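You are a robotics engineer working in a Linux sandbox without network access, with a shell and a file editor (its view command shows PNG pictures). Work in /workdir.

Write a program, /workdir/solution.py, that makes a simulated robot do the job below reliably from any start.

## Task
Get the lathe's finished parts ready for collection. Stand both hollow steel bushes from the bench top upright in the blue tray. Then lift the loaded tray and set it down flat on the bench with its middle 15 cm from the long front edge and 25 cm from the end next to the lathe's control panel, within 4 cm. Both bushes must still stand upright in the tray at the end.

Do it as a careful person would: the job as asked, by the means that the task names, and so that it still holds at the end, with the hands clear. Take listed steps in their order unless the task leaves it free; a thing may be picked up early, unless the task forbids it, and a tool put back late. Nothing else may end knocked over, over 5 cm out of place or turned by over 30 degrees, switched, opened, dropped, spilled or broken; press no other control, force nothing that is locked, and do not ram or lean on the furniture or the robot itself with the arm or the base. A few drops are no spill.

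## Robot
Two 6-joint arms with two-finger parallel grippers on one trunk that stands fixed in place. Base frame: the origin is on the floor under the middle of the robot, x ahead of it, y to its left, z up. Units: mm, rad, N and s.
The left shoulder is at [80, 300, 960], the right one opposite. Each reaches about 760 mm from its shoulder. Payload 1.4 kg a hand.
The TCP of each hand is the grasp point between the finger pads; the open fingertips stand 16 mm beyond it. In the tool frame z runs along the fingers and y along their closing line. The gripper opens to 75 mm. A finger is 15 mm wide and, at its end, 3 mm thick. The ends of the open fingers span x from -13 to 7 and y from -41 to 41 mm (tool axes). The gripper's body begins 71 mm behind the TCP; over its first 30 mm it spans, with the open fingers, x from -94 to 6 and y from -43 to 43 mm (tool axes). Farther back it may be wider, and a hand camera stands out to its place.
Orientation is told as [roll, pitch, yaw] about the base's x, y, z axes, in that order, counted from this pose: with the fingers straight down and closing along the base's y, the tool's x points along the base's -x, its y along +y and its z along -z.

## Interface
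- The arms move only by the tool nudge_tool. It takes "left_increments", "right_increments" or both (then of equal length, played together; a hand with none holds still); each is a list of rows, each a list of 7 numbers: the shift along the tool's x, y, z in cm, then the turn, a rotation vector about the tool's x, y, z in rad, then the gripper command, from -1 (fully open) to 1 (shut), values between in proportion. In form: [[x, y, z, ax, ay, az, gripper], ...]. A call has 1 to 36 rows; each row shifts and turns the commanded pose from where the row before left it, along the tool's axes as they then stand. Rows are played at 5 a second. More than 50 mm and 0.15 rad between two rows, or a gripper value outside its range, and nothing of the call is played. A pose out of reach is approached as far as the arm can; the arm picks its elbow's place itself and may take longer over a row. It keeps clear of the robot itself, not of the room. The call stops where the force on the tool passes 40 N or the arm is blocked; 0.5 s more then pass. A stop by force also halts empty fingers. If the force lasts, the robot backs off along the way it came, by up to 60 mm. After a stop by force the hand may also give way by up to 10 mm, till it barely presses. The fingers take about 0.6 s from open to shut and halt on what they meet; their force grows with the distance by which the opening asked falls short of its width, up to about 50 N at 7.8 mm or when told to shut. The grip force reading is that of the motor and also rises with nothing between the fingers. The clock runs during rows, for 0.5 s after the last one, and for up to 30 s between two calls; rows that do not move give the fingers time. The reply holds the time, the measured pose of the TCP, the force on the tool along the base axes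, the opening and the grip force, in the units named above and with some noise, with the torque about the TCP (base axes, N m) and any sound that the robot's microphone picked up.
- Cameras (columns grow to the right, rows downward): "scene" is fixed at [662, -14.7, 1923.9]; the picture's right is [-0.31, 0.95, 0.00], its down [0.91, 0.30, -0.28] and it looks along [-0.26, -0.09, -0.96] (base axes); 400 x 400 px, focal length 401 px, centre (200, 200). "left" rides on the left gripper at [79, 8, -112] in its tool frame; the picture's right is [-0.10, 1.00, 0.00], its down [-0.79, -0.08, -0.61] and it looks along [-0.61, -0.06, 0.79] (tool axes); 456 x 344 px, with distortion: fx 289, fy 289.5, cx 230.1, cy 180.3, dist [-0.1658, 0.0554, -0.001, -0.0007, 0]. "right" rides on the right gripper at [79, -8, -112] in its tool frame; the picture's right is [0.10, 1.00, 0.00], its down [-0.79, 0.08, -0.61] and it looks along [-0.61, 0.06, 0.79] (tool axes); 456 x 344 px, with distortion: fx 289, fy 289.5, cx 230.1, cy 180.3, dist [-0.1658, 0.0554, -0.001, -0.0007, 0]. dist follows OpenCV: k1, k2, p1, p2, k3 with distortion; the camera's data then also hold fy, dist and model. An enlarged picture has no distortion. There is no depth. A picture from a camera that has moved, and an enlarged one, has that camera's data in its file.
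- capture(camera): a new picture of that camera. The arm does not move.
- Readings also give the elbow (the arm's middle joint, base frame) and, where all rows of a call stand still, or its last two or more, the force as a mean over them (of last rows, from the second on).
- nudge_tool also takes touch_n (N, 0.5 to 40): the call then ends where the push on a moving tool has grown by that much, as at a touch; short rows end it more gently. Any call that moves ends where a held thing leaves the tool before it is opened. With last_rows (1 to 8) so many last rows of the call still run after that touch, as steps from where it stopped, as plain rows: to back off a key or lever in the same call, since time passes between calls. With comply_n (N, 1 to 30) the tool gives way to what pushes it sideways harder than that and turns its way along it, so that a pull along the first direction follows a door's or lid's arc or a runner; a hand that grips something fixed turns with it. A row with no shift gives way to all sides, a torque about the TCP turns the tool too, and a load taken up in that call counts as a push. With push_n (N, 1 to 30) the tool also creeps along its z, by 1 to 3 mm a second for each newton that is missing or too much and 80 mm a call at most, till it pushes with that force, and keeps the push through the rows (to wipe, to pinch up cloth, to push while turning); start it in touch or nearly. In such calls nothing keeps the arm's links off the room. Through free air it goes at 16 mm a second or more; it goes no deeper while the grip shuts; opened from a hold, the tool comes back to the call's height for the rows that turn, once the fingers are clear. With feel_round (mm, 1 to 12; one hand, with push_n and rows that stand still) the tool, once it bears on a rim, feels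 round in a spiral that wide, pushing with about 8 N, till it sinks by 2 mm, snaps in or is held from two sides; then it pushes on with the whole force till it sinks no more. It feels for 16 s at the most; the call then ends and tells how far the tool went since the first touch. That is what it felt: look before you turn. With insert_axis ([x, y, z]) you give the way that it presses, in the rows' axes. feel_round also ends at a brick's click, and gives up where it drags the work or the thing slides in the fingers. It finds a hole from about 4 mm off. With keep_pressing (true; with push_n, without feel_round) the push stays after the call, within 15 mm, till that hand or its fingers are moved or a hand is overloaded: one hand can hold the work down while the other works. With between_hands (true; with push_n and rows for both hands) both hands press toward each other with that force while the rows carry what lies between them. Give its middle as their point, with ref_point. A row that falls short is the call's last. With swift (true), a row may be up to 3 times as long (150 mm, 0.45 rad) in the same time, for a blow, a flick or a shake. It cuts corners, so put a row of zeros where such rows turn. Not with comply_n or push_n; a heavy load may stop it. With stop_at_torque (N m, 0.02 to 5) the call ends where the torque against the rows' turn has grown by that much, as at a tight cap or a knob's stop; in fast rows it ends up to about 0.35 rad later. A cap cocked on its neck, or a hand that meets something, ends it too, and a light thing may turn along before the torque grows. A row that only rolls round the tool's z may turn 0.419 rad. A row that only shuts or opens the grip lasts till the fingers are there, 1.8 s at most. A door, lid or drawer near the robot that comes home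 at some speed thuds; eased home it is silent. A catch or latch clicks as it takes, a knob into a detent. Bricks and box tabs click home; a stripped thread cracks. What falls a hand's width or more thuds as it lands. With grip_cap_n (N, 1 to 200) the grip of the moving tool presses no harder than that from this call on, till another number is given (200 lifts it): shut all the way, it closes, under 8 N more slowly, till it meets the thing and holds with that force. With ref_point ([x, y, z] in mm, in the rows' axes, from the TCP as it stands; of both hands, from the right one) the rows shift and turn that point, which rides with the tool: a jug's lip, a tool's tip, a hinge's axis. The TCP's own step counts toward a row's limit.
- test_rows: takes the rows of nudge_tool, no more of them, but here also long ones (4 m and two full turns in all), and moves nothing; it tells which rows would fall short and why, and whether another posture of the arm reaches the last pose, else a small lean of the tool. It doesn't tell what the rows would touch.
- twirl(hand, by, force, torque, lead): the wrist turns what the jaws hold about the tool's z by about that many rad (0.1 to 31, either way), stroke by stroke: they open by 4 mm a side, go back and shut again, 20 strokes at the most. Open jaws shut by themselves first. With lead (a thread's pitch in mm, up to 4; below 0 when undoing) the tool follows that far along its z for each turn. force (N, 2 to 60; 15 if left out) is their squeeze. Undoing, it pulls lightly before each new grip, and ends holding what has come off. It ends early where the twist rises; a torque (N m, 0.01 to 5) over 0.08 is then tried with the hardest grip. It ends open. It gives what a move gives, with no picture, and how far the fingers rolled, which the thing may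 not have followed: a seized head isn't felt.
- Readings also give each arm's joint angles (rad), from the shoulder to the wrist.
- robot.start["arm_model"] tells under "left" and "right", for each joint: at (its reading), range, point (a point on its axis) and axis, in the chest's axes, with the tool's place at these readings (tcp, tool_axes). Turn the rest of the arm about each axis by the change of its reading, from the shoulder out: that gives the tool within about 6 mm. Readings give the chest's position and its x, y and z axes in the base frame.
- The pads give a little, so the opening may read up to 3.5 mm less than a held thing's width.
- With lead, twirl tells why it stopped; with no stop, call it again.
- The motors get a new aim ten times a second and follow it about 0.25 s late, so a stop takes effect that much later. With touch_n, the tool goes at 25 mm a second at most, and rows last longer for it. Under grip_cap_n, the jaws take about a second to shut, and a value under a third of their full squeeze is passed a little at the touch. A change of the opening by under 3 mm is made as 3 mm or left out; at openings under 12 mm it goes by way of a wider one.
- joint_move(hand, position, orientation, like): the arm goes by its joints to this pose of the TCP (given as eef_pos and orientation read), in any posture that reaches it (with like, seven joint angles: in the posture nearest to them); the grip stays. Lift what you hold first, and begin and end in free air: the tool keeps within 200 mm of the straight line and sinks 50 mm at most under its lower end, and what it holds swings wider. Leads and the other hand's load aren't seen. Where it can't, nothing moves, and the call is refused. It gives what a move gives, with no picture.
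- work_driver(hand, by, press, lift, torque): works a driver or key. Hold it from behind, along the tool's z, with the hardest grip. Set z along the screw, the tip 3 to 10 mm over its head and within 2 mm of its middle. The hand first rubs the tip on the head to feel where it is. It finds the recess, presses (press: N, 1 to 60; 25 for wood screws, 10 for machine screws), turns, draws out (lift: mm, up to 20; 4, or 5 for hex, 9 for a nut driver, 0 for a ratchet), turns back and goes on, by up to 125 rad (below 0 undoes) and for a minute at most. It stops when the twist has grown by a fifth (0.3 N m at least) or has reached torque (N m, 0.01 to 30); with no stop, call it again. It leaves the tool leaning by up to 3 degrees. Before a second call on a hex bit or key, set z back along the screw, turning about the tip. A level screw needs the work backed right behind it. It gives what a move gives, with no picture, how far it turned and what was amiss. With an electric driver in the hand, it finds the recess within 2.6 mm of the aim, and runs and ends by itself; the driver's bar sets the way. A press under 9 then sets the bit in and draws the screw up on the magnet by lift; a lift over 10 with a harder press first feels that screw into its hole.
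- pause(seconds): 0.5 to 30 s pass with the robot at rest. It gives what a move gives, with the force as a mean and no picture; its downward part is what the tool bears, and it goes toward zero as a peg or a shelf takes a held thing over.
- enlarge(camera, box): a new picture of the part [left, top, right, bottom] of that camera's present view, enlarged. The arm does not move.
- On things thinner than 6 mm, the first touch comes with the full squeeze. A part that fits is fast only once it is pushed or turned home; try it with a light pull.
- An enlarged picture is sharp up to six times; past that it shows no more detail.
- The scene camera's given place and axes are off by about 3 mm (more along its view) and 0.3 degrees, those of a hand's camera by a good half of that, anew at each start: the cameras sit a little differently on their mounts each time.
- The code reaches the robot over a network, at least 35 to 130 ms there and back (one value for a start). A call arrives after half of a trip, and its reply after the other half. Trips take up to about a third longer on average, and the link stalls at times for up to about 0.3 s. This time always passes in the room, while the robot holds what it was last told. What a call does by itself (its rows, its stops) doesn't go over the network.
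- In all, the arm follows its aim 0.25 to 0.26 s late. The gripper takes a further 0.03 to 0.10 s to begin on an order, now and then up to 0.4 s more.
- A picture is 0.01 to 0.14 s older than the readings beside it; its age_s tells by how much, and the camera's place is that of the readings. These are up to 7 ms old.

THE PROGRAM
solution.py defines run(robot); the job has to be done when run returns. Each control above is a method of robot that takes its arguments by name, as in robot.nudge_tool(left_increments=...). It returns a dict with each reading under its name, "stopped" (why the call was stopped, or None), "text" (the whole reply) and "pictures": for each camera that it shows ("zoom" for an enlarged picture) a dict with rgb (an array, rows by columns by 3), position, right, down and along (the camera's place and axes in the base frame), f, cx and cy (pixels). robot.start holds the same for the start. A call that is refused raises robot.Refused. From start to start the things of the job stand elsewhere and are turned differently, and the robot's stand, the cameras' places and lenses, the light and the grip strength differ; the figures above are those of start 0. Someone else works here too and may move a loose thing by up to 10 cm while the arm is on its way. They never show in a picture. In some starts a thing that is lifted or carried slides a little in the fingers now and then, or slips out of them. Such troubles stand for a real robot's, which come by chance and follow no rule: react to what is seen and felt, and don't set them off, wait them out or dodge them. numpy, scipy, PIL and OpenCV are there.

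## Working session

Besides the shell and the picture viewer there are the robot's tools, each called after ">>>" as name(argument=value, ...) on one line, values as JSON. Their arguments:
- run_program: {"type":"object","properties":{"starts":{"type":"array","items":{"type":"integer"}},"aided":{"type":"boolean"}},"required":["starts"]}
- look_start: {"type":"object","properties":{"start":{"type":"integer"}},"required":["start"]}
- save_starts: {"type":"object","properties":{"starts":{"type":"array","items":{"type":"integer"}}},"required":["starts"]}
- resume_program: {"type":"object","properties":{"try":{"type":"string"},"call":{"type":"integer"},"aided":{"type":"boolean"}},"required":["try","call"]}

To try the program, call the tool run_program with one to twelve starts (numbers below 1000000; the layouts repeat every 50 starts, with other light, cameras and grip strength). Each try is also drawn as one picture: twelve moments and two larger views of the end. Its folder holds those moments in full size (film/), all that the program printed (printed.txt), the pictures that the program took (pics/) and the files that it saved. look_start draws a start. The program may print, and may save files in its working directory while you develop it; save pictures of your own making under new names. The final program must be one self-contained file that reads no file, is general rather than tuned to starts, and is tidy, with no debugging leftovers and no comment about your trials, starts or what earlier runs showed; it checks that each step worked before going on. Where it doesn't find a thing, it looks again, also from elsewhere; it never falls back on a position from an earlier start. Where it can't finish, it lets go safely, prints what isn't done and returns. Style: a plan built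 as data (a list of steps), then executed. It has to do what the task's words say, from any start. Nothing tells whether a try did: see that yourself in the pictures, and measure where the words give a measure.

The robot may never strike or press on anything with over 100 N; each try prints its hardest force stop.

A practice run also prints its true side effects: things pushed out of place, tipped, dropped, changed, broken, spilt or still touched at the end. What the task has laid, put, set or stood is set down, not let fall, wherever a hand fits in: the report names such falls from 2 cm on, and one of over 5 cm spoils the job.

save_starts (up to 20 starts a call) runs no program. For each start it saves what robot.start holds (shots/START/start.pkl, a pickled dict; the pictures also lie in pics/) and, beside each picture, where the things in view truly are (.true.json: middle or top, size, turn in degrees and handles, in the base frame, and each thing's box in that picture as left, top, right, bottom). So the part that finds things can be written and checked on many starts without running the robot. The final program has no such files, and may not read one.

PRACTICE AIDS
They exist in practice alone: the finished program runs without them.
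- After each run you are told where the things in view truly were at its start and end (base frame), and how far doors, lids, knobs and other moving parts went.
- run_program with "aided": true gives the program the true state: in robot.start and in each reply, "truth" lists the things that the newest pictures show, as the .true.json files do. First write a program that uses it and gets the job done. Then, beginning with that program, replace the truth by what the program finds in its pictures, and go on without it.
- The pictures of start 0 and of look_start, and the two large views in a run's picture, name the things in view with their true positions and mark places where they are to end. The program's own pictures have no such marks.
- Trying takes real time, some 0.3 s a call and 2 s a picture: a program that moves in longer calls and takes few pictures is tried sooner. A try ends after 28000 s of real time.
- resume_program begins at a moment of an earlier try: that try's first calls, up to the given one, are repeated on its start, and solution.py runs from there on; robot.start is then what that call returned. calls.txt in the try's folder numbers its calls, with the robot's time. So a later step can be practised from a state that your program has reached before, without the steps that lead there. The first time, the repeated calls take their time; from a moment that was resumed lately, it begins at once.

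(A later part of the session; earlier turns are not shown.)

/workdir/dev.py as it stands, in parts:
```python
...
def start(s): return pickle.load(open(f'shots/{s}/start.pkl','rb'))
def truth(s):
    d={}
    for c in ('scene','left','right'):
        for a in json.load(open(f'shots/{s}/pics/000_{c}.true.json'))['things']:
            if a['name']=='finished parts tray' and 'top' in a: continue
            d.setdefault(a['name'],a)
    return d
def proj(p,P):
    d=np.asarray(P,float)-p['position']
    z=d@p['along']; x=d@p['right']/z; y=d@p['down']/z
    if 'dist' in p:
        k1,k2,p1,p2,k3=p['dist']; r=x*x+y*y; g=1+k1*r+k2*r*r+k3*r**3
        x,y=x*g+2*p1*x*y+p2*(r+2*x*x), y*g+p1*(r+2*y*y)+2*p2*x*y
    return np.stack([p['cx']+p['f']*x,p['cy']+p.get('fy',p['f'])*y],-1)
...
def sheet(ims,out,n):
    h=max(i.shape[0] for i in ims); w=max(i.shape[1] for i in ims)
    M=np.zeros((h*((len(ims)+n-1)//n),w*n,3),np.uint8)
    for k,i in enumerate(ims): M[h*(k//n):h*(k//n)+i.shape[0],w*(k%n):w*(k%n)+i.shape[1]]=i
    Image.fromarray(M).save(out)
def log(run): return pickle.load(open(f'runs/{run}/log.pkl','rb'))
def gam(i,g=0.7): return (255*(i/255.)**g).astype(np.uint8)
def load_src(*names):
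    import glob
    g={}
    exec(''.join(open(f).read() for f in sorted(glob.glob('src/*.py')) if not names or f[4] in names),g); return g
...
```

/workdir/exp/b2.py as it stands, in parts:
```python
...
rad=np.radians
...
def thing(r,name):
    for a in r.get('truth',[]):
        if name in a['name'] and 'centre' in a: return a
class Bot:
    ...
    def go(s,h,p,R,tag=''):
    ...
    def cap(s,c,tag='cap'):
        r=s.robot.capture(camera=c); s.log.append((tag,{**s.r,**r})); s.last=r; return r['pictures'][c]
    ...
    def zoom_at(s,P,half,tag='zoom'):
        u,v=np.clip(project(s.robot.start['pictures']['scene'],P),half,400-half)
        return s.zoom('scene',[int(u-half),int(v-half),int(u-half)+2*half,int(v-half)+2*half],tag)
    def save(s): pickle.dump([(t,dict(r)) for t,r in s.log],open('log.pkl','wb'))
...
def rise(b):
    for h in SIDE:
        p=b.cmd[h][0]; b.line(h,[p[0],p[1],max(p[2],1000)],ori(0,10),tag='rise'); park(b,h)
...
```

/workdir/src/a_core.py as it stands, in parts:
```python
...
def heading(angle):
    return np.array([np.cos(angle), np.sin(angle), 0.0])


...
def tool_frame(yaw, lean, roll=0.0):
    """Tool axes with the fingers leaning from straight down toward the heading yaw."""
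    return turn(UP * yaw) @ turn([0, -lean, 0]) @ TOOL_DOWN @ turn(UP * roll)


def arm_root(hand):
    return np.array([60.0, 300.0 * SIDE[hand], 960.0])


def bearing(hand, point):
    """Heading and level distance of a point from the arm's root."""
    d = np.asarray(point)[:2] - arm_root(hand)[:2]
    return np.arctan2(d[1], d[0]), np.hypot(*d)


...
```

```bash
cd /workdir; cat tab.py; python3 tab.py; cat cal.py; cat exp/e6.py; cat shots/0/pics/000_scene.true.json | head -c 5000
```

```text
import json,pickle,numpy as np,sys
from PIL import Image
for s in range(50):
    try: t=json.load(open(f'shots/{s}/pics/000_scene.true.json'))['things']
    except: continue
    st=pickle.load(open(f'shots/{s}/start.pkl','rb'))
    o=[]
    for a in t:
        n=a['name']
        if 'button' in n: continue
        if n=='finished parts tray' and 'top' in a: continue
        c=a.get('centre',a.get('top'))
        o.append(f"{n[:8]}:{c[0]:.0f},{c[1]:.0f},{c[2]:.0f}/{a.get('yaw',999):.0f}"+(f" {a['size']}" if ('bush' in n or 'tray' in n or 'bench' in n) and s<50 and a['size'] not in ([39,39,40],[250,170,28],[1580,680]) else '')+(f" tilt{a['tilt']}" if a.get('tilt') else ''))
    print(s,' '.join(sorted(o)),'| L',st['left_eef_pos'],'R',st['right_eef_pos'],'cam',st['pictures']['scene']['position'])
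0 coolant-:621,84,900/34 finished:404,-123,894/-98 hex key :601,-260,894/-75 inspecti:690,-410,880/-90 parts sc:730,-490,889/-90 turned b:530,-372,900/-49 | L [307.8, 298.3, 885.1] R [298.1, -564.1, 886.6] cam [ 662.   -14.7 1923.9]
1 coolant-:567,83,900/58 finished:404,-60,894/-90 hex key :574,-210,894/-75 inspecti:690,-360,880/-90 marker p:574,-80,889/-20 parts sc:730,-440,889/-90 turned b:467,-342,900/-106 | L [306.1, 301.2, 884.7] R [306.8, -300.0, 884.4] cam [ 702.9  -91.  1806.8]
2 coolant-:608,119,900/-121 finished:421,-26,894/-91 hex key :660,-150,894/-75 inspecti:690,-360,880/-90 parts sc:730,-440,889/-90 turned b:492,-312,900/-7 | L [305.5, 302.5, 884.9] R [307.4, -301.7, 884.8] cam [ 251.8  -89.4 1852.8]
3 coolant-:687,159,900/-81 finished:443,40,894/-90 hex key :613,-110,894/-75 inspecti:690,-260,880/-90 marker p:613,20,889/-20 parts sc:730,-340,889/-90 turned b:469,-129,900/158 | L [306.9, 299.4, 884.8] R [308.7, -299.5, 884.4] cam [ 291.3   33.5 1853. ]
4 coolant-:738,62,900/-165 finished:416,-66,894/-88 hex key :613,-210,894/-75 inspecti:690,-360,880/-90 marker p:613,-80,889/-20 parts sc:730,-440,889/-90 turned b:499,-232,900/156 | L [309.3, 299.8, 886.8] R [306.3, -300.2, 884.3] cam [ 247.9  254.4 1805.7]
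5 batch ca:600,-620,881/-86 coolant-:659,90,900/139 finished:418,-85,894/79 inspecti:640,-360,880/-90 parts sc:680,-440,889/-90 turned b:567,-219,900/-144 | L [236.7, 463.3, 1034.7] R [236.9, -462.3, 874.2] cam [ 352.4  278.5 1978.5]
6 coolant-:616,58,900/97 finished:436,-49,894/-9 hex key :660,-178,894/-75 inspecti:690,-360,880/-90 marker p:660,-48,889/-20 parts sc:730,-440,889/-90 turned b:589,-259,900/106 | L [306.6, 300.4, 884.6] R [305.8, -299.4, 884.0] cam [ 131.  -151.6 1805.1]
7 coolant-:655,206,900/-60 finished:475,-60,894/-90 hex key :645,-210,894/-75 inspecti:740,-360,880/-90 marker p:645,-80,889/-20 turned b:500,-298,900/59 | L [306.4, 301.8, 884.6] R [307.0, -300.0, 884.0] cam [ 201.4  -31.6 1843.4]
8 batch ca:700,-470,881/-86 coolant-:823,207,900/-38 finished:554,49,894/-160 inspecti:740,-210,880/-90 turned b:646,-167,900/-21 | L [306.3, 301.3, 885.3] R [307.5, -301.7, 884.6] cam [ 668.8  185.2 1925.6]
9 coolant-:629,198,900/-22 finished:432,6,894/-90 hex key :660,-109,894/-75 inspecti:690,-310,880/-90 parts sc:730,-390,889/-90 turned b:506,-187,900/34 | L [306.4, 300.2, 884.9] R [306.7, -301.9, 884.5] cam [ 255.3  -30.4 1842.2]
10 coolant-:708,207,900/-22 finished:536,-52,894/92 hex key :731,-210,894/-75 inspecti:690,-360,880/-90 parts sc:730,-440,889/-90 turned b:463,-253,900/135 | L [306.9, 300.3, 884.5] R [304.4, -299.5, 883.9] cam [ 408.7 -263.8 1834.9]
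11 batch ca:600,-620,881/-86 coolant-:535,127,900/-142 finished:370,-74,894/100 hex key :559,-210,894/-75 inspecti:640,-360,880/-90 parts sc:680,-440,889/-90 turned b:446,-363,900/-30 | L [247.0, 470.8, 1028.2] R [234.7, -460.8, 874.0] cam [ 278.9   16.  1997.5]
12 batch ca:600,-570,881/-86 coolant-:657,165,900/-85 finished:438,3,894/159 inspecti:640,-310,880/-90 parts sc:680,-390,889/-90 turned b:584,-239,900/-91 | L [236.2, 461.8, 886.7] R [238.2, -464.2, 874.6] cam [ 671.7  166.1 1976.5]
13 coolant-:751,-11,900/102 finished:588,-109,894/-99 inspecti:740,-410,880/-90 turned b:558,-323,900/87 | L [306.6, 301.5, 884.8] R [306.1, -300.0, 884.3] cam [ 557.5  286.  1867.9]
14 coolant-:603,143,900/-19 finished:534,-74,894/88 hex key :738,-210,894/-75 inspecti:690,-360,880/-90 parts sc:730,-440,889/-90 turned b:440,-279,900/-27 | L [306.5, 301.2, 884.6] R [306.5, -299.5, 884.4] cam [ 342.2  -75.6 1852.7]
15 coolant-:595,172,900/168 finished:398,-60,894/-90 hex key :568,-210,894/-75 inspecti:690,-360,880/-90 marker p:568,-80,889/-20 parts sc:730,-440,889/-90 turned b:454,-226,900/89 | L [306.3, 300.7, 884.7] R [302.8, -300.4, 884.5] cam [ 118.4  148.8 1790.7]
16 coolant-:695,12,900/-19 finished:502,-131,894/98 inspecti:740,-410,880/-90 turned b:505,-358,900/108 | L [306.4, 299.9, 884.8] R [292.5, -567.9, 886.4] cam [ 359.1  -40.8 1988.9]
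17 coolant-:544,68,900/74 finished:403,-110,894/-90 hex key :573,-260,894/-75 inspecti:690,-410,880/-90 marker p:573,-130,889/-20 turned b:475,-295,900/-158 | L [304.4, 302.1, 887.3] R [306.9, -302.2, 884.0] cam [ 269.1   76.1 1853. ]
18 batch ca:600,-620,881/-86 comparat:793,-220,1023/999 coolant-:633,82,900/17 finished:366,-60,894/-90 hex key :536,-210,894/-75 inspecti:640,-360,880/-90 length c:820,-220,985/-90 marker p:536,-80,889/-20 parts sc:680,-440,889/-90 turned b:363,-237,900/130 | L [306.2, 299.8, 1031.0] R [399.4, -300.6, 1037.5] cam [ 364.8  124.4 1855.3]
19 coolant-:670,97,900/-2 finished:485,-70,894/3 hex key :710,-197,894/-75 inspecti:740,-410,880/-90 turned b:591,-250,900/-130 | L [307.8, 302.6, 885.8] R [307.0, -297.6, 884.4] cam [ 209.    13.7 1834.4]
20 coolant-:744,41,900/4 finished:448,-101,894/-162 hex key :737,-210,894/-75 inspecti:690,-360,880/-90 parts sc:730,-440,889/-90 turned b:694,-309,900/-109 | L [306.3, 302.4, 884.9] R [306.1, -299.7, 884.5] cam [ 437.4 -235.7 1886.4]
21 coolant-:725,219,900/-77 finished:488,-10,894/-90 hex key :658,-160,894/-75 inspecti:740,-310,880/-90 marker p:658,-30,889/-20 turned b:508,-174,900/-79 | L [308.8, 298.2, 885.9] R [305.7, -302.2, 884.3] cam [ 396.1  -28.8 1882.9]
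22 coolant-:599,160,900/54 finished:447,-56,894/89 turned b:397,-271,900/45 | L [307.0, 299.8, 884.9] R [261.5, -473.4, 885.3] cam [ 576.2 -309.  1886.3]
23 batch ca:650,-520,881/-86 coolant-:780,154,900/51 finished:514,46,894/18 inspecti:690,-260,880/-90 parts sc:730,-340,889/-90 turned b:535,-259,900/-155 | L [306.2, 298.3, 884.6] R [306.9, -301.9, 884.5] cam [ 389.8  -13.7 1905.7]
24 batch ca:650,-620,881/-86 coolant-:730,49,900/98 finished:490,-104,894/-90 inspecti:690,-360,880/-90 parts sc:730,-440,889/-90 turned b:446,-365,900/170 | L [306.4, 297.5, 884.9] R [305.5, -557.7, 887.1] cam [ 293.6 -308.5 1945.5]
25 coolant-:684,152,900/-176 finished:446,-10,894/-90 hex key :616,-160,894/-75 inspecti:740,-310,880/-90 marker p:616,-30,889/-20 turned b:547,-249,900/-80 | L [302.1, 300.9, 891.8] R [306.2, -301.1, 884.4] cam [ 332.   226.  1829.4]
26 coolant-:768,126,900/-122 finished:490,-7,894/-90 hex key :660,-157,894/-75 inspecti:690,-360,880/-90 parts sc:730,-440,889/-90 turned b:595,-297,900/5 | L [308.8, 300.9, 885.9] R [304.4, -300.0, 884.1] cam [ 597.3   82.5 1894.5]
27 coolant-:644,169,900/47 finished:415,-89,894/105 hex key :611,-210,894/-75 inspecti:690,-360,880/-90 marker p:611,-80,889/-20 parts sc:730,-440,889/-90 turned b:512,-329,900/-6 | L [302.0, 300.3, 888.1] R [308.8, -300.5, 885.0] cam [ 543.3 -205.1 1850.7]
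28 batch ca:600,-620,881/-86 coolant-:581,132,900/-48 finished:422,-62,894/63 inspecti:640,-360,880/-90 turned b:491,-368,900/152 | L [306.1, 300.8, 1032.7] R [237.5, -462.2, 1034.4] cam [  47.2   52.4 2203.5]
29 coolant-:761,174,900/83 finished:566,-90,894/92 hex key :737,-210,894/-75 inspecti:690,-360,880/-90 parts sc:730,-440,889/-90 turned b:651,-273,900/151 | L [305.7, 300.3, 884.3] R [306.1, -302.5, 884.6] cam [ 486.9  -73.6 1894. ]
30 coolant-:739,79,900/159 finished:490,-64,894/-90 hex key :660,-214,894/-75 marker p:660,-84,889/-20 turned b:380,-223,900/0 | L [304.2, 300.0, 884.3] R [306.5, -300.1, 884.2] cam [ 578.9 -116.7 1874.3]
31 coolant-:812,129,900/95 finished:504,-10,894/-90 hex key :674,-160,894/-75 inspecti:740,-310,880/-90 turned b:411,-210,900/123 | L [303.6, 302.7, 890.5] R [308.6, -298.1, 885.2] cam [ 539.6  -96.6 1908.5]
32 coolant-:782,182,900/64 finished:501,28,894/-103 hex key :710,-128,894/-75 inspecti:740,-310,880/-90 turned b:476,-254,900/-32 | L [308.8, 300.7, 884.8] R [307.3, -302.1, 884.4] cam [ 508.5  184.6 1888.6]
33 coolant-:715,109,900/-78 finished:469,-101,894/-98 hex key :699,-260,894/-75 inspecti:690,-410,880/-90 marker p:699,-130,889/-20 turned b:473,-315,900/-110 | L [303.5, 300.7, 886.9] R [305.5, -300.0, 884.2] cam [ 398.2  144.8 1879.5]
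34 coolant-:695,257,900/68 finished:489,-27,894/-112 hex key :710,-189,894/-75 inspecti:740,-310,880/-90 turned b:631,-232,900/178 | L [307.2, 300.3, 885.1] R [303.5, -299.9, 884.3] cam [ 250.   -21.9 1852.4]
35 coolant-:674,73,900/-95 finished:487,-115,894/133 inspecti:740,-410,880/-90 turned b:567,-311,900/136 | L [305.3, 298.5, 885.6] R [306.6, -298.7, 884.6] cam [  80.9   48.5 2175.5]
36 coolant-:596,184,900/-62 finished:446,-2,894/92 hex key :651,-160,894/-75 inspecti:740,-310,880/-90 marker p:651,-30,889/-20 turned b:463,-189,900/-127 | L [305.8, 300.4, 885.3] R [308.1, -301.5, 884.8] cam [ 295.7  284.4 1797.1]
37 coolant-:675,116,900/-174 finished:502,-87,894/73 hex key :711,-210,894/-75 inspecti:690,-360,880/-90 parts sc:730,-440,889/-90 turned b:553,-301,900/97 | L [306.6, 300.5, 884.6] R [303.6, -297.2, 884.4] cam [ 745.3  -66.  1834.3]
38 batch ca:650,-420,881/-86 coolant-:740,284,900/-142 finished:458,106,894/-76 hex key :660,-37,894/-75 inspecti:690,-160,880/-90 marker p:660,93,889/-20 parts sc:730,-240,889/-90 turned b:543,-202,900/81 | L [307.0, 299.5, 884.7] R [305.3, -298.2, 884.1] cam [ 654.2  148.3 1905.3]
39 coolant-:701,225,900/40 finished:614,-107,894/-45 inspecti:1025,-120,880/-45 turned b:834,-219,900/57 | L [292.1, 377.9, 884.7] R [398.4, -299.6, 883.9] cam [ 449.5 -179.8 1932.7]
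40 batch ca:650,-570,881/-86 coolant-:699,201,900/-39 finished:458,-10,894/-90 hex key :628,-160,894/-75 inspecti:690,-310,880/-90 marker p:628,-30,889/-20 parts sc:730,-390,889/-90 turned b:509,-226,900/-145 | L [306.3, 298.1, 884.7] R [307.9, -300.7, 885.0] cam [ 401.2   32.9 1873.1]
41 batch ca:650,-720,881/-86 coolant-:745,42,900/-77 finished:465,-174,894/-85 inspecti:690,-460,880/-90 parts sc:730,-540,889/-90 turned b:435,-349,900/-17 | L [306.4, 301.4, 884.2] R [284.2, -574.0, 886.0] cam [ 441.5   68.4 1986.5]
42 coolant-:657,201,900/-169 finished:562,-42,894/-85 inspecti:740,-360,880/-90 turned b:591,-246,900/90 | L [306.1, 300.6, 884.3] R [303.0, -301.8, 884.3] cam [ 636.6  204.5 1845.2]
43 coolant-:824,163,900/-162 finished:584,-10,894/-90 hex key :754,-160,894/-75 inspecti:840,-310,880/-90 turned b:558,-225,900/107 | L [393.9, 299.3, 890.9] R [397.5, -301.1, 884.6] cam [ 526.7  -67.3 1882. ]
44 coolant-:676,151,900/2 finished:433,-60,894/-90 hex key :603,-210,894/-75 marker p:603,-80,889/-20 parts sc:730,-440,889/-90 turned b:482,-344,900/138 | L [309.7, 300.3, 886.5] R [306.6, -302.6, 884.3] cam [ 648.5 -197.5 1852.5]
45 coolant-:667,152,900/-126 finished:453,-110,894/-90 hex key :623,-260,894/-75 inspecti:740,-410,880/-90 marker p:623,-130,889/-20 turned b:506,-314,900/-169 | L [306.2, 300.3, 885.0] R [306.2, -300.2, 884.4] cam [ 567.5  -15.7 1877.1]
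46 batch ca:650,-520,881/-86 coolant-:655,192,900/-70 finished:423,40,894/-90 hex key :593,-110,894/-75 inspecti:690,-260,880/-90 marker p:593,20,889/-20 parts sc:730,-340,889/-90 turned b:400,-228,900/-20 | L [305.4, 300.5, 884.5] R [307.0, -302.3, 884.5] cam [ 367.4   91.  1874.9]
47 coolant-:595,-19,900/-159 finished:397,-160,894/-90 hex key :567,-310,894/-75 inspecti:690,-460,880/-90 marker p:567,-180,889/-20 turned b:459,-351,900/-114 | L [302.5, 300.1, 885.6] R [292.2, -377.6, 884.3] cam [ 193.6  -75.  1865.7]
48 coolant-:597,39,900/-111 finished:442,-60,894/-90 inspecti:740,-360,880/-90 turned b:480,-368,900/63 | L [305.8, 300.4, 884.7] R [307.1, -555.3, 886.0] cam [ 251.3 -392.6 1920.7]
49 coolant-:564,89,900/-75 finished:402,-34,894/88 hex key :596,-160,894/-75 inspecti:690,-310,880/-90 marker p:596,-30,889/-20 turned b:390,-271,900/2 | L [306.6, 298.1, 886.1] R [267.0, -469.1, 888.1] cam [ 120.7 -257.5 1867.5]
import sys
from dev import log,sheet,truth
exec(open('src/a_core.py').read())
np.set_printoptions(precision=1, suppress=True, linewidth=160)
def outline(n=5):
    o=[]
    for k,(sx,sy) in enumerate(((1,1),(-1,1),(-1,-1),(1,-1))):
        for a in np.linspace(0,np.pi/2,n)+k*np.pi/2: o.append([sx*118+7*np.cos(a),sy*78+7*np.sin(a)])
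    o=np.array(o); return np.vstack([np.c_[o,np.zeros(len(o))],np.c_[o,np.full(len(o),28)]])
O=outline()
def blue(rgb):
    f=cv2.GaussianBlur(rgb.astype(np.float32),(0,0),0.8)
    return (f[...,2]-(f[...,0]+f[...,1])/2)/(f.sum(2)/3+20)
def contour(v):
    b=blue(v['rgb']); m=(b>0.42)
    lab,n=ndimage.label(m); k=np.argmax(np.bincount(lab.ravel())[1:])+1
    m=ndimage.binary_fill_holes(lab==k)
    c=max(cv2.findContours(cv2.resize(m.astype(np.uint8),None,fx=1,fy=1),cv2.RETR_EXTERNAL,cv2.CHAIN_APPROX_NONE)[0],key=len)[:,0].astype(float)
    H,W=m.shape
    return c[(c[:,0]>2)&(c[:,0]<W-3)&(c[:,1]>2)&(c[:,1]<H-3)]
def hull_dist(pts,q):
    h=pts[cv2.convexHull(pts.astype(np.float32)*1000,returnPoints=False)[:,0]]
    e=np.roll(h,-1,0)-h; n=np.c_[e[:,1],-e[:,0]]; n/=np.linalg.norm(n,axis=1)[:,None]+1e-12
    if ((h.mean(0)-h)*n).sum(1).max()>0: n=-n
    return (((q[:,None]-h)*n).sum(2)).max(1)
def fit(r,h,T):
    v=r['pictures'][h]; c=contour(v)
    W=(turn(UP*np.radians(T['yaw']))@O.T).T+np.array([*T['centre'][:2],880])
    A=np.array([v['right'],v['down'],v['along']]).T
    l=sight_lines(v,c)@A; q=l[:,:2]/l[:,2:]*v['f']
    tcp=np.array(r[h+'_eef_pos'])
    def res(x):
        D=turn(x[3:]/200); pos=tcp+x[:3]+D@(v['position']-tcp)
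        L=(W-pos)@(D@A); return np.r_[hull_dist(L[:,:2]/L[:,2:]*v['f'],q)+0.5,x*0.02]
    x=np.zeros(6)
    for s in (8,2,.7): x=least_squares(res,x,loss='cauchy',f_scale=s).x
    return x[:3],np.degrees(x[3:]/200),np.median(np.abs(res(x)))
if __name__=='__main__':
  for s in (13,29,42):
    T=truth(s)['finished parts tray']
    for t,r in log(f'009_start{s}'):
        if t.startswith('view '):
            h=t.split()[1]; d,w,e=fit(r,h,T); az=bearing(h,r[h+'_eef_pos'])[0]; Z=turn(-UP*az)
            print(s,t,'tcp(rad,lat,z)',Z@d,'rot',Z@w,'res %.2f'%e,np.round(np.array(r[h+'_joint angles']),1))
ROLL,AHEAD,PRESS=80,5,14
def run(robot):
    b=Bot(robot); rise(b); h='left'
    B=np.array(tr(b,'wet')['centre'])-[0,0,20]; az,r=bearing(h,B); e=heading(az); say('r',r)
    tip=np.array([0,0,16.])
    lean,R=steepest(h,B+e*AHEAD+[0,0,40],tip,ROLL,az); say('lean',lean)
    b.g[h]=1
    b.go(h,B-e*110+[0,0,100]-R@tip,R,'over'); B=np.array(tr(b,'wet')['centre'])-[0,0,20]
    P=B-e*50+[0,0,62]-R@tip; b.line(h,P,R,step=15,tag='near'); b.settle(h,P,2)
    f,l,m=locate(b,h,B); az,r=bearing(h,f); e=heading(az)
    lean,R=steepest(h,f+e*AHEAD+[0,0,40],tip,ROLL,az); say('lean',lean,r)
    P=f+e*AHEAD+[0,0,55]-R@tip; b.line(h,b.cmd[h][0]+P-pose(b.r,h)[0],R,step=10,tag='above'); b.settle(h,P,2)
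    f,l,m=locate(b,h,f,10,10)
    P=f+e*AHEAD+[0,0,50]-R@tip; b.settle(h,P,2)
    f,l,m=locate(b,h,f,10,10)
    b.by(h,[0,0,-12-PRESS],step=4,tag='press'); locate(b,h,f,10,10); b.zoom_at(B+[0,0,20],33,'pressed')
    for k in range(5):
        b.by(h,-e*12,step=3,tag='pull'); tr(b,'wet',h)
    b.zoom_at(B+[0,0,20]-e*30,33,'pulled')
    b.by(h,[0,0,70],tag='up'); tr(b,'wet',h)
    b.save()
{"time_s": 0.0, "things": [{"name": "turned bush", "centre": [530.0, -372.0, 900.0], "size": [39.0, 39.0, 40.0], "yaw": -49.0, "tilt": 0, "foot_top_z": [880.0, 920.0], "box": [74, 213, 92, 229]}, {"name": "finished parts tray", "top": [404.0, -123.0, 882.0], "size": [230.0, 150.0], "yaw": -98.0}, {"name": "coolant-wet bush", "centre": [621.0, 84.0, 900.0], "size": [39.0, 39.0, 40.0], "yaw": 34.0, "tilt": 0, "foot_top_z": [880.0, 920.0], "box": [233, 303, 249, 319]}, {"name": "finished parts tray", "centre": [404.0, -123.0, 894.0], "size": [250.0, 170.0, 28.0], "yaw": -98.0, "tilt": 0, "foot_top_z": [880.0, 908.0], "box": [132, 158, 245, 253]}, {"name": "inspection bench", "top": [690.0, -410.0, 880.0], "size": [1580.0, 680.0], "yaw": -90.0}, {"name": "parts scale tare button", "centre": [644.0, -545.0, 899.0], "handles": [[644.0, -545.0, 901.0]], "moves": "slides", "axis": [0.0, 0.0, -1.0], "now": -0.0, "shut_open": [0.0, 2.0], "box": [0, 238, 7, 245]}, {"name": "hex key set", "centre": [601.0, -260.0, 894.0], "size": [105.0, 36.0, 28.0], "yaw": -75.0, "tilt": 0, "foot_top_z": [880.0, 908.0], "box": [91, 251, 135, 269]}, {"name": "parts scale", "centre": [730.0, -490.0, 889.0], "size": [170.0, 220.0, 18.0], "yaw": -90.0, "tilt": 0, "foot_top_z": [880.0, 898.0], "box": [0, 232, 55, 334]}]}
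```

View /workdir/start0/pics/000_scene.png

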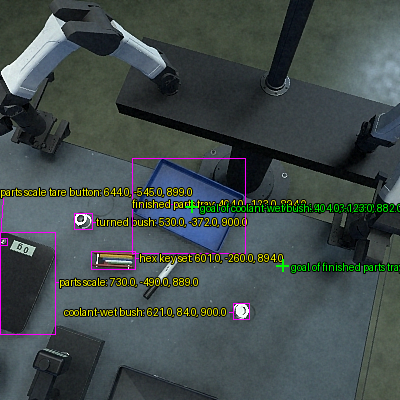

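```bash
cd /workdir; cat > exp/e8.py <<'EOF'
def run(robot):
    b=Bot(robot); rise(b)
    b.cap('scene','scene'); t=b.last; T=thing(t,'tray'); c=np.array(T['centre'])
    b.zoom_at(c,75,'tray')
    h='left'
    az=bearing(h,c)[0]
    for k,a in enumerate((az,rad(15))):
        b.go(h,arm_root(h)+300*heading(a)+[0,0,130],tool_frame(a,rad(5)),'view'); b.cap(h,'view%d'%k)
    b.save()
EOF
cat src/a_core.py src/b_bush.py exp/b2.py exp/e8.py > solution.py
python3 -c "
from dev import *
G=load_src(); np.set_printoptions(precision=2,suppress=True)
for r in (260,300,340):
  for z in (100,130,160,200):
    for l in (0,5,15):
      q=G['inverse']('left',G['arm_root']('left')+[r,0,z],G['tool_frame'](0,np.radians(l))); print(r,z,l,q)
"
```

```text
260 100 0 None
260 100 5 None
260 100 15 [-0.   -0.07  1.56  1.39  1.57  0.  ]
260 130 0 None
260 130 5 None
260 130 15 None
260 160 0 None
260 160 5 None
260 160 15 None
260 200 0 None
260 200 5 None
260 200 15 None
300 100 0 None
300 100 5 None
300 100 15 [-0.    0.08  1.41  1.39  1.57  0.  ]
300 130 0 None
300 130 5 None
300 130 15 None
300 160 0 None
300 160 5 None
300 160 15 None
300 200 0 None
300 200 5 None
300 200 15 None
340 100 0 None
340 100 5 None
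340 100 15 [-0.    0.24  1.21  1.42  1.57  0.  ]
340 130 0 None
340 130 5 None
340 130 15 None
340 160 0 None
340 160 5 None
340 160 15 None
340 200 0 None
340 200 5 None
340 200 15 None
```

```bash
cd /workdir; cat > exp/e8.py <<'EOF'
def run(robot):
    b=Bot(robot); rise(b)
    b.cap('scene','scene'); t=b.last; T=thing(t,'tray'); c=np.array(T['centre'])
    b.zoom_at(c,75,'tray')
    h='left'
    az=bearing(h,c)[0]
    for k,a in ((1,rad(22)),(0,az)):
        b.go(h,arm_root(h)+320*heading(a)+[0,0,75],tool_frame(a,rad(12)),'view'); b.cap(h,'view%d'%k)
    b.log=[(t,{k:v for k,v in r.items() if k!='text'}) for t,r in b.log if r.get('pictures')]
    b.save()
    print('ok')
EOF
cat src/a_core.py src/b_bush.py exp/b2.py exp/e8.py > solution.py
python3 -c "
from dev import *
G=load_src(); print(G['inverse']('left',G['arm_root']('left')+[320,0,75],G['tool_frame'](0,np.radians(12))))"
```

```text
[-0.          0.18294606  1.38982858  1.35937851  1.57079633  0.        ]
```

>>> run_program(starts=[100,101,139], aided=true)

```text
start 100: the program ran to its end; ended at 13 s after 10 calls; force stops 0; side effects: none; picture: runs/013_start100/film.png
truly, at the start (base frame, mm): turned bush middle [530.0, -372.0, 900.0], turned -49.0 degrees; finished parts tray top [404.0, -123.0, 882.0], turned -98.0 degrees; coolant-wet bush middle [621.0, 84.0, 900.0], turned 34.0 degrees; finished parts tray middle [404.0, -123.0, 894.0], turned -98.0 degrees; inspection bench top [690.0, -410.0, 880.0], turned -90.0 degrees; parts scale tare button middle [644.0, -545.0, 899.0], slid to -0.0 (shut 0.0, open 2.0); batch card middle [650.0, -670.0, 881.0], turned -86.0 degrees; hex key set middle [601.0, -260.0, 894.0], turned -75.0 degrees; parts scale middle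 [730.0, -490.0, 889.0], turned -90.0 degrees
truly, at the end (base frame, mm): turned bush middle [530.0, -372.0, 900.0], turned -49.0 degrees; finished parts tray top [404.0, -123.0, 882.0], turned -98.0 degrees; coolant-wet bush middle [621.0, 84.0, 900.0], turned 34.0 degrees; finished parts tray middle [404.0, -123.0, 894.0], turned -98.0 degrees; inspection bench top [690.0, -410.0, 880.0], turned -90.0 degrees; marker pen middle [601.0, -130.0, 889.0], turned -20.0 degrees
truly, parts that move: parts scale tare button slides from 0 (shut) to 2 (open) mm: -0 at the start, -0 to -0 on the way, -0 at the end
ok

start 101: the program ran to its end; ended at 13 s after 10 calls; force stops 0; side effects: none; picture: runs/013_start101/film.png
truly, at the start (base frame, mm): turned bush middle [467.0, -342.0, 900.0], turned -106.0 degrees; finished parts tray top [404.0, -60.0, 882.0], turned -90.0 degrees; coolant-wet bush middle [567.0, 83.0, 900.0], turned 58.0 degrees; finished parts tray middle [404.0, -60.0, 894.0], turned -90.0 degrees; inspection bench top [690.0, -360.0, 880.0], turned -90.0 degrees; hex key set middle [574.0, -210.0, 894.0], turned -75.0 degrees; marker pen middle [574.0, -80.0, 889.0], turned -20.0 degrees; parts scale tare button middle [644.0, -495.0, 899.0], slid to -0.0 (shut 0.0, open 2.0); parts scale middle [730.0, -440.0, 889.0], turned -90.0 degrees
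truly, at the end (base frame, mm): turned bush middle [467.0, -342.0, 900.0], turned -106.0 degrees; finished parts tray top [404.0, -60.0, 882.0], turned -90.0 degrees; coolant-wet bush middle [567.0, 83.0, 900.0], turned 58.0 degrees; finished parts tray middle [404.0, -60.0, 894.0], turned -90.0 degrees; inspection bench top [690.0, -360.0, 880.0], turned -90.0 degrees; marker pen middle [574.0, -80.0, 889.0], turned -20.0 degrees; hex key set middle [574.0, -210.0, 894.0], turned -75.0 degrees; steel blank middle [432.0, -880.0, 914.0], turned -90.0 degrees
truly, parts that move: parts scale tare button slides from 0 (shut) to 2 (open) mm: -0 at the start, -0 to -0 on the way, -0 at the end
ok

start 139: the program ran to its end; ended at 13 s after 10 calls; force stops 0; side effects: none; picture: runs/013_start139/film.png
truly, at the start (base frame, mm): turned bush middle [834.0, -219.0, 900.0], turned 57.0 degrees; finished parts tray top [614.0, -107.0, 882.0], turned -45.0 degrees; coolant-wet bush middle [701.0, 225.0, 900.0], turned 40.0 degrees; finished parts tray middle [614.0, -107.0, 894.0], turned -45.0 degrees; inspection bench top [1025.0, -120.0, 880.0], turned -45.0 degrees
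truly, at the end (base frame, mm): turned bush middle [834.0, -219.0, 900.0], turned 57.0 degrees; finished parts tray top [614.0, -107.0, 882.0], turned -45.0 degrees; coolant-wet bush middle [701.0, 225.0, 900.0], turned 40.0 degrees; finished parts tray middle [614.0, -107.0, 894.0], turned -45.0 degrees; inspection bench top [1025.0, -120.0, 880.0], turned -45.0 degrees
ok
```

```bash
cd /workdir; python3 -c "
from dev import *
ims=[]
for s in (100,101,139):
    for t,r in log(f'013_start{s}'):
        ims+= [gam(list(r['pictures'].values())[0]['rgb'])]
sheet(ims,'v.png',4)"
```

```text
(no output)
```

View /workdir/v.png

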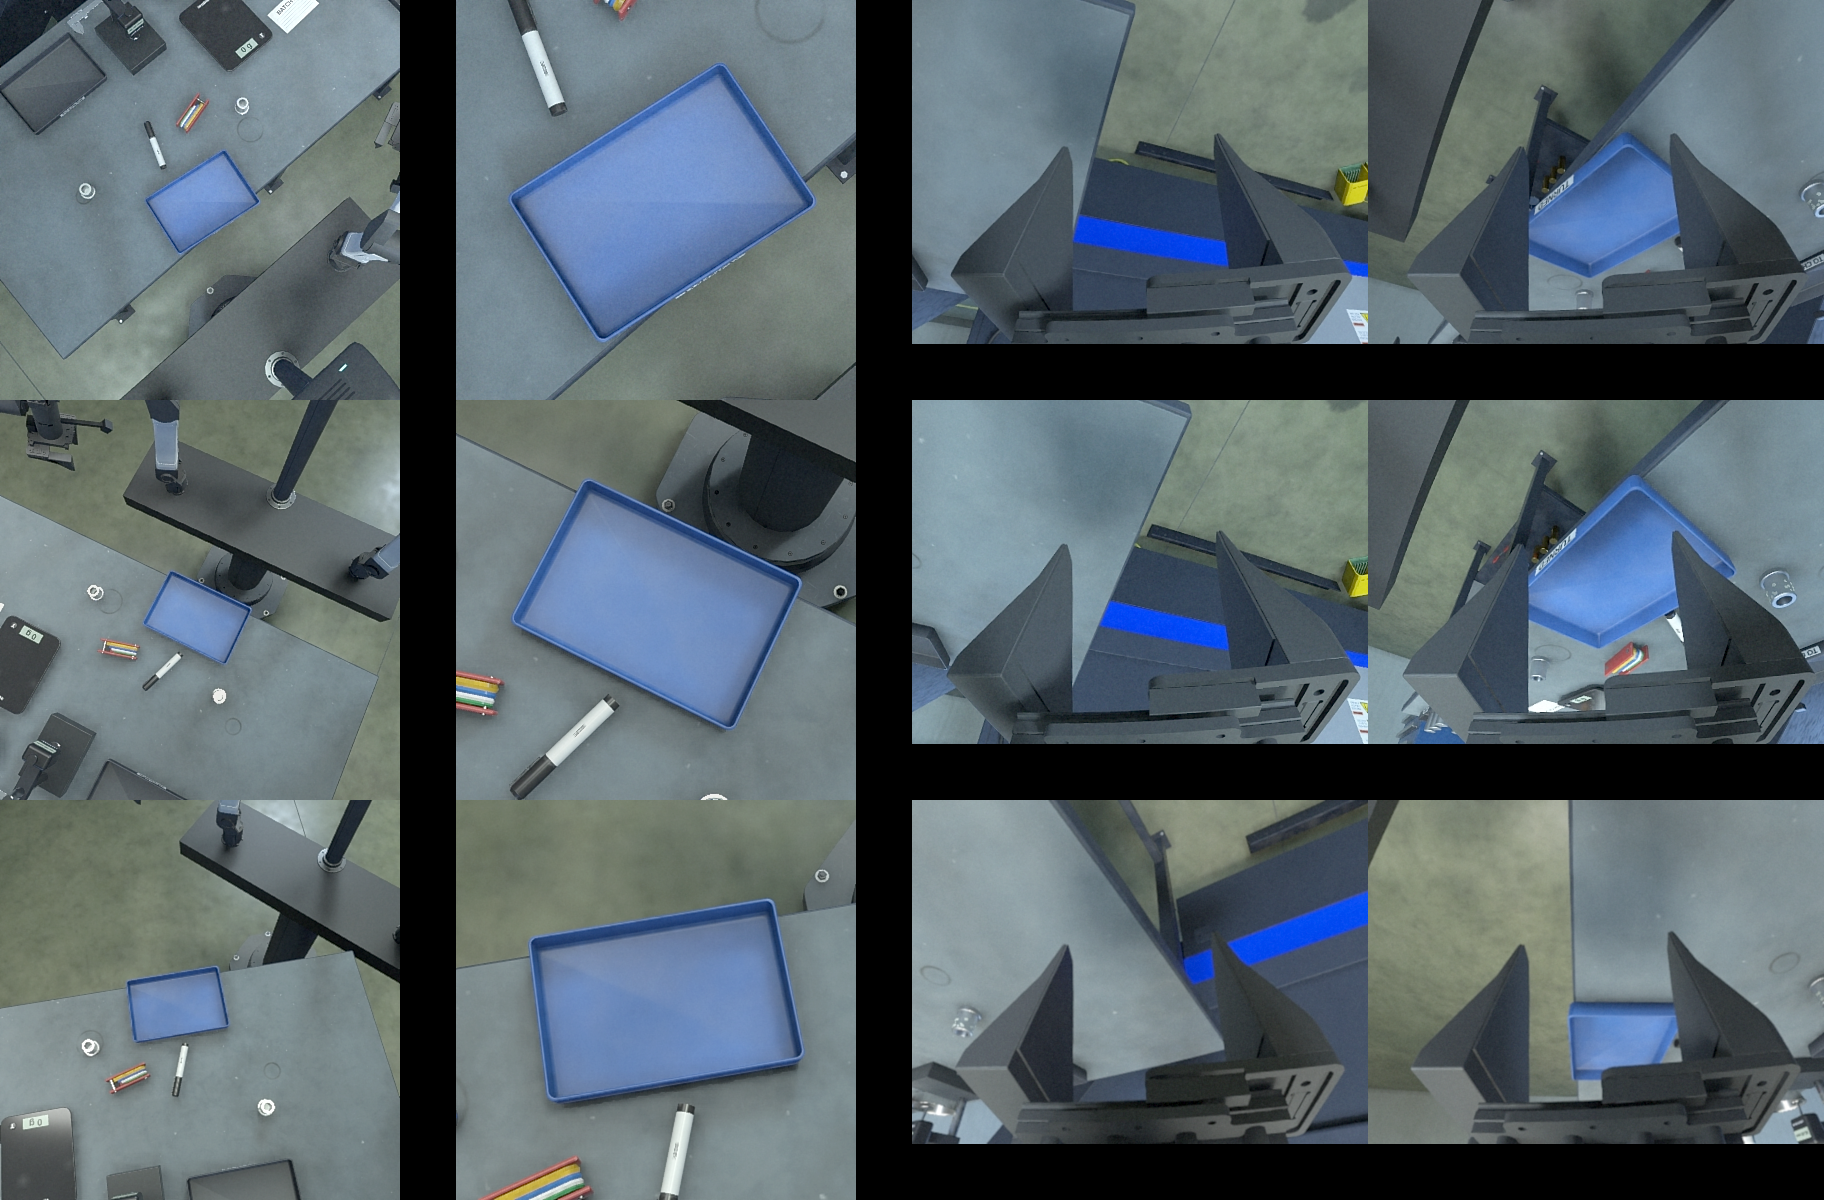

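```bash
cd /workdir; cat >> dev.py <<'EOF'
BENCH={22:None,30:(690,-360),44:(690,-360)}
def bench_of(things):
    for a in things:
        if a['name']=='inspection bench':
            c=np.array(a['top'],float); t=np.radians(a['yaw']); left=-np.array([np.cos(t),np.sin(t),0]); back=np.array([left[1],-left[0],0])
            return c-360*back+810*left, back, left
EOF
python3 -c "
from dev import *
o=[]
for s in range(50):
    T=truth(s); B=bench_of(T.values())
    if B is None: o.append(f'{s}:?'); continue
    c,back,left=B; v=start(s)['pictures']['scene']
    u=proj(v,c+np.arange(0,720,10)[:,None]*back); n=((u>4)&(u<396)).all(1).sum()*10
    o.append(f'{s}:{n}')
print(' '.join(o))"
```

```text
0:400 1:0 2:660 3:260 4:230 5:0 6:720 7:100 8:170 9:480 10:710 11:720 12:330 13:0 14:320 15:130 16:170 17:260 18:180 19:0 20:720 21:500 22:? 23:660 24:720 25:190 26:460 27:580 28:20 29:720 30:? 31:580 32:0 33:450 34:420 35:300 36:0 37:0 38:240 39:720 40:630 41:500 42:110 43:380 44:? 45:350 46:540 47:0 48:540 49:480
```

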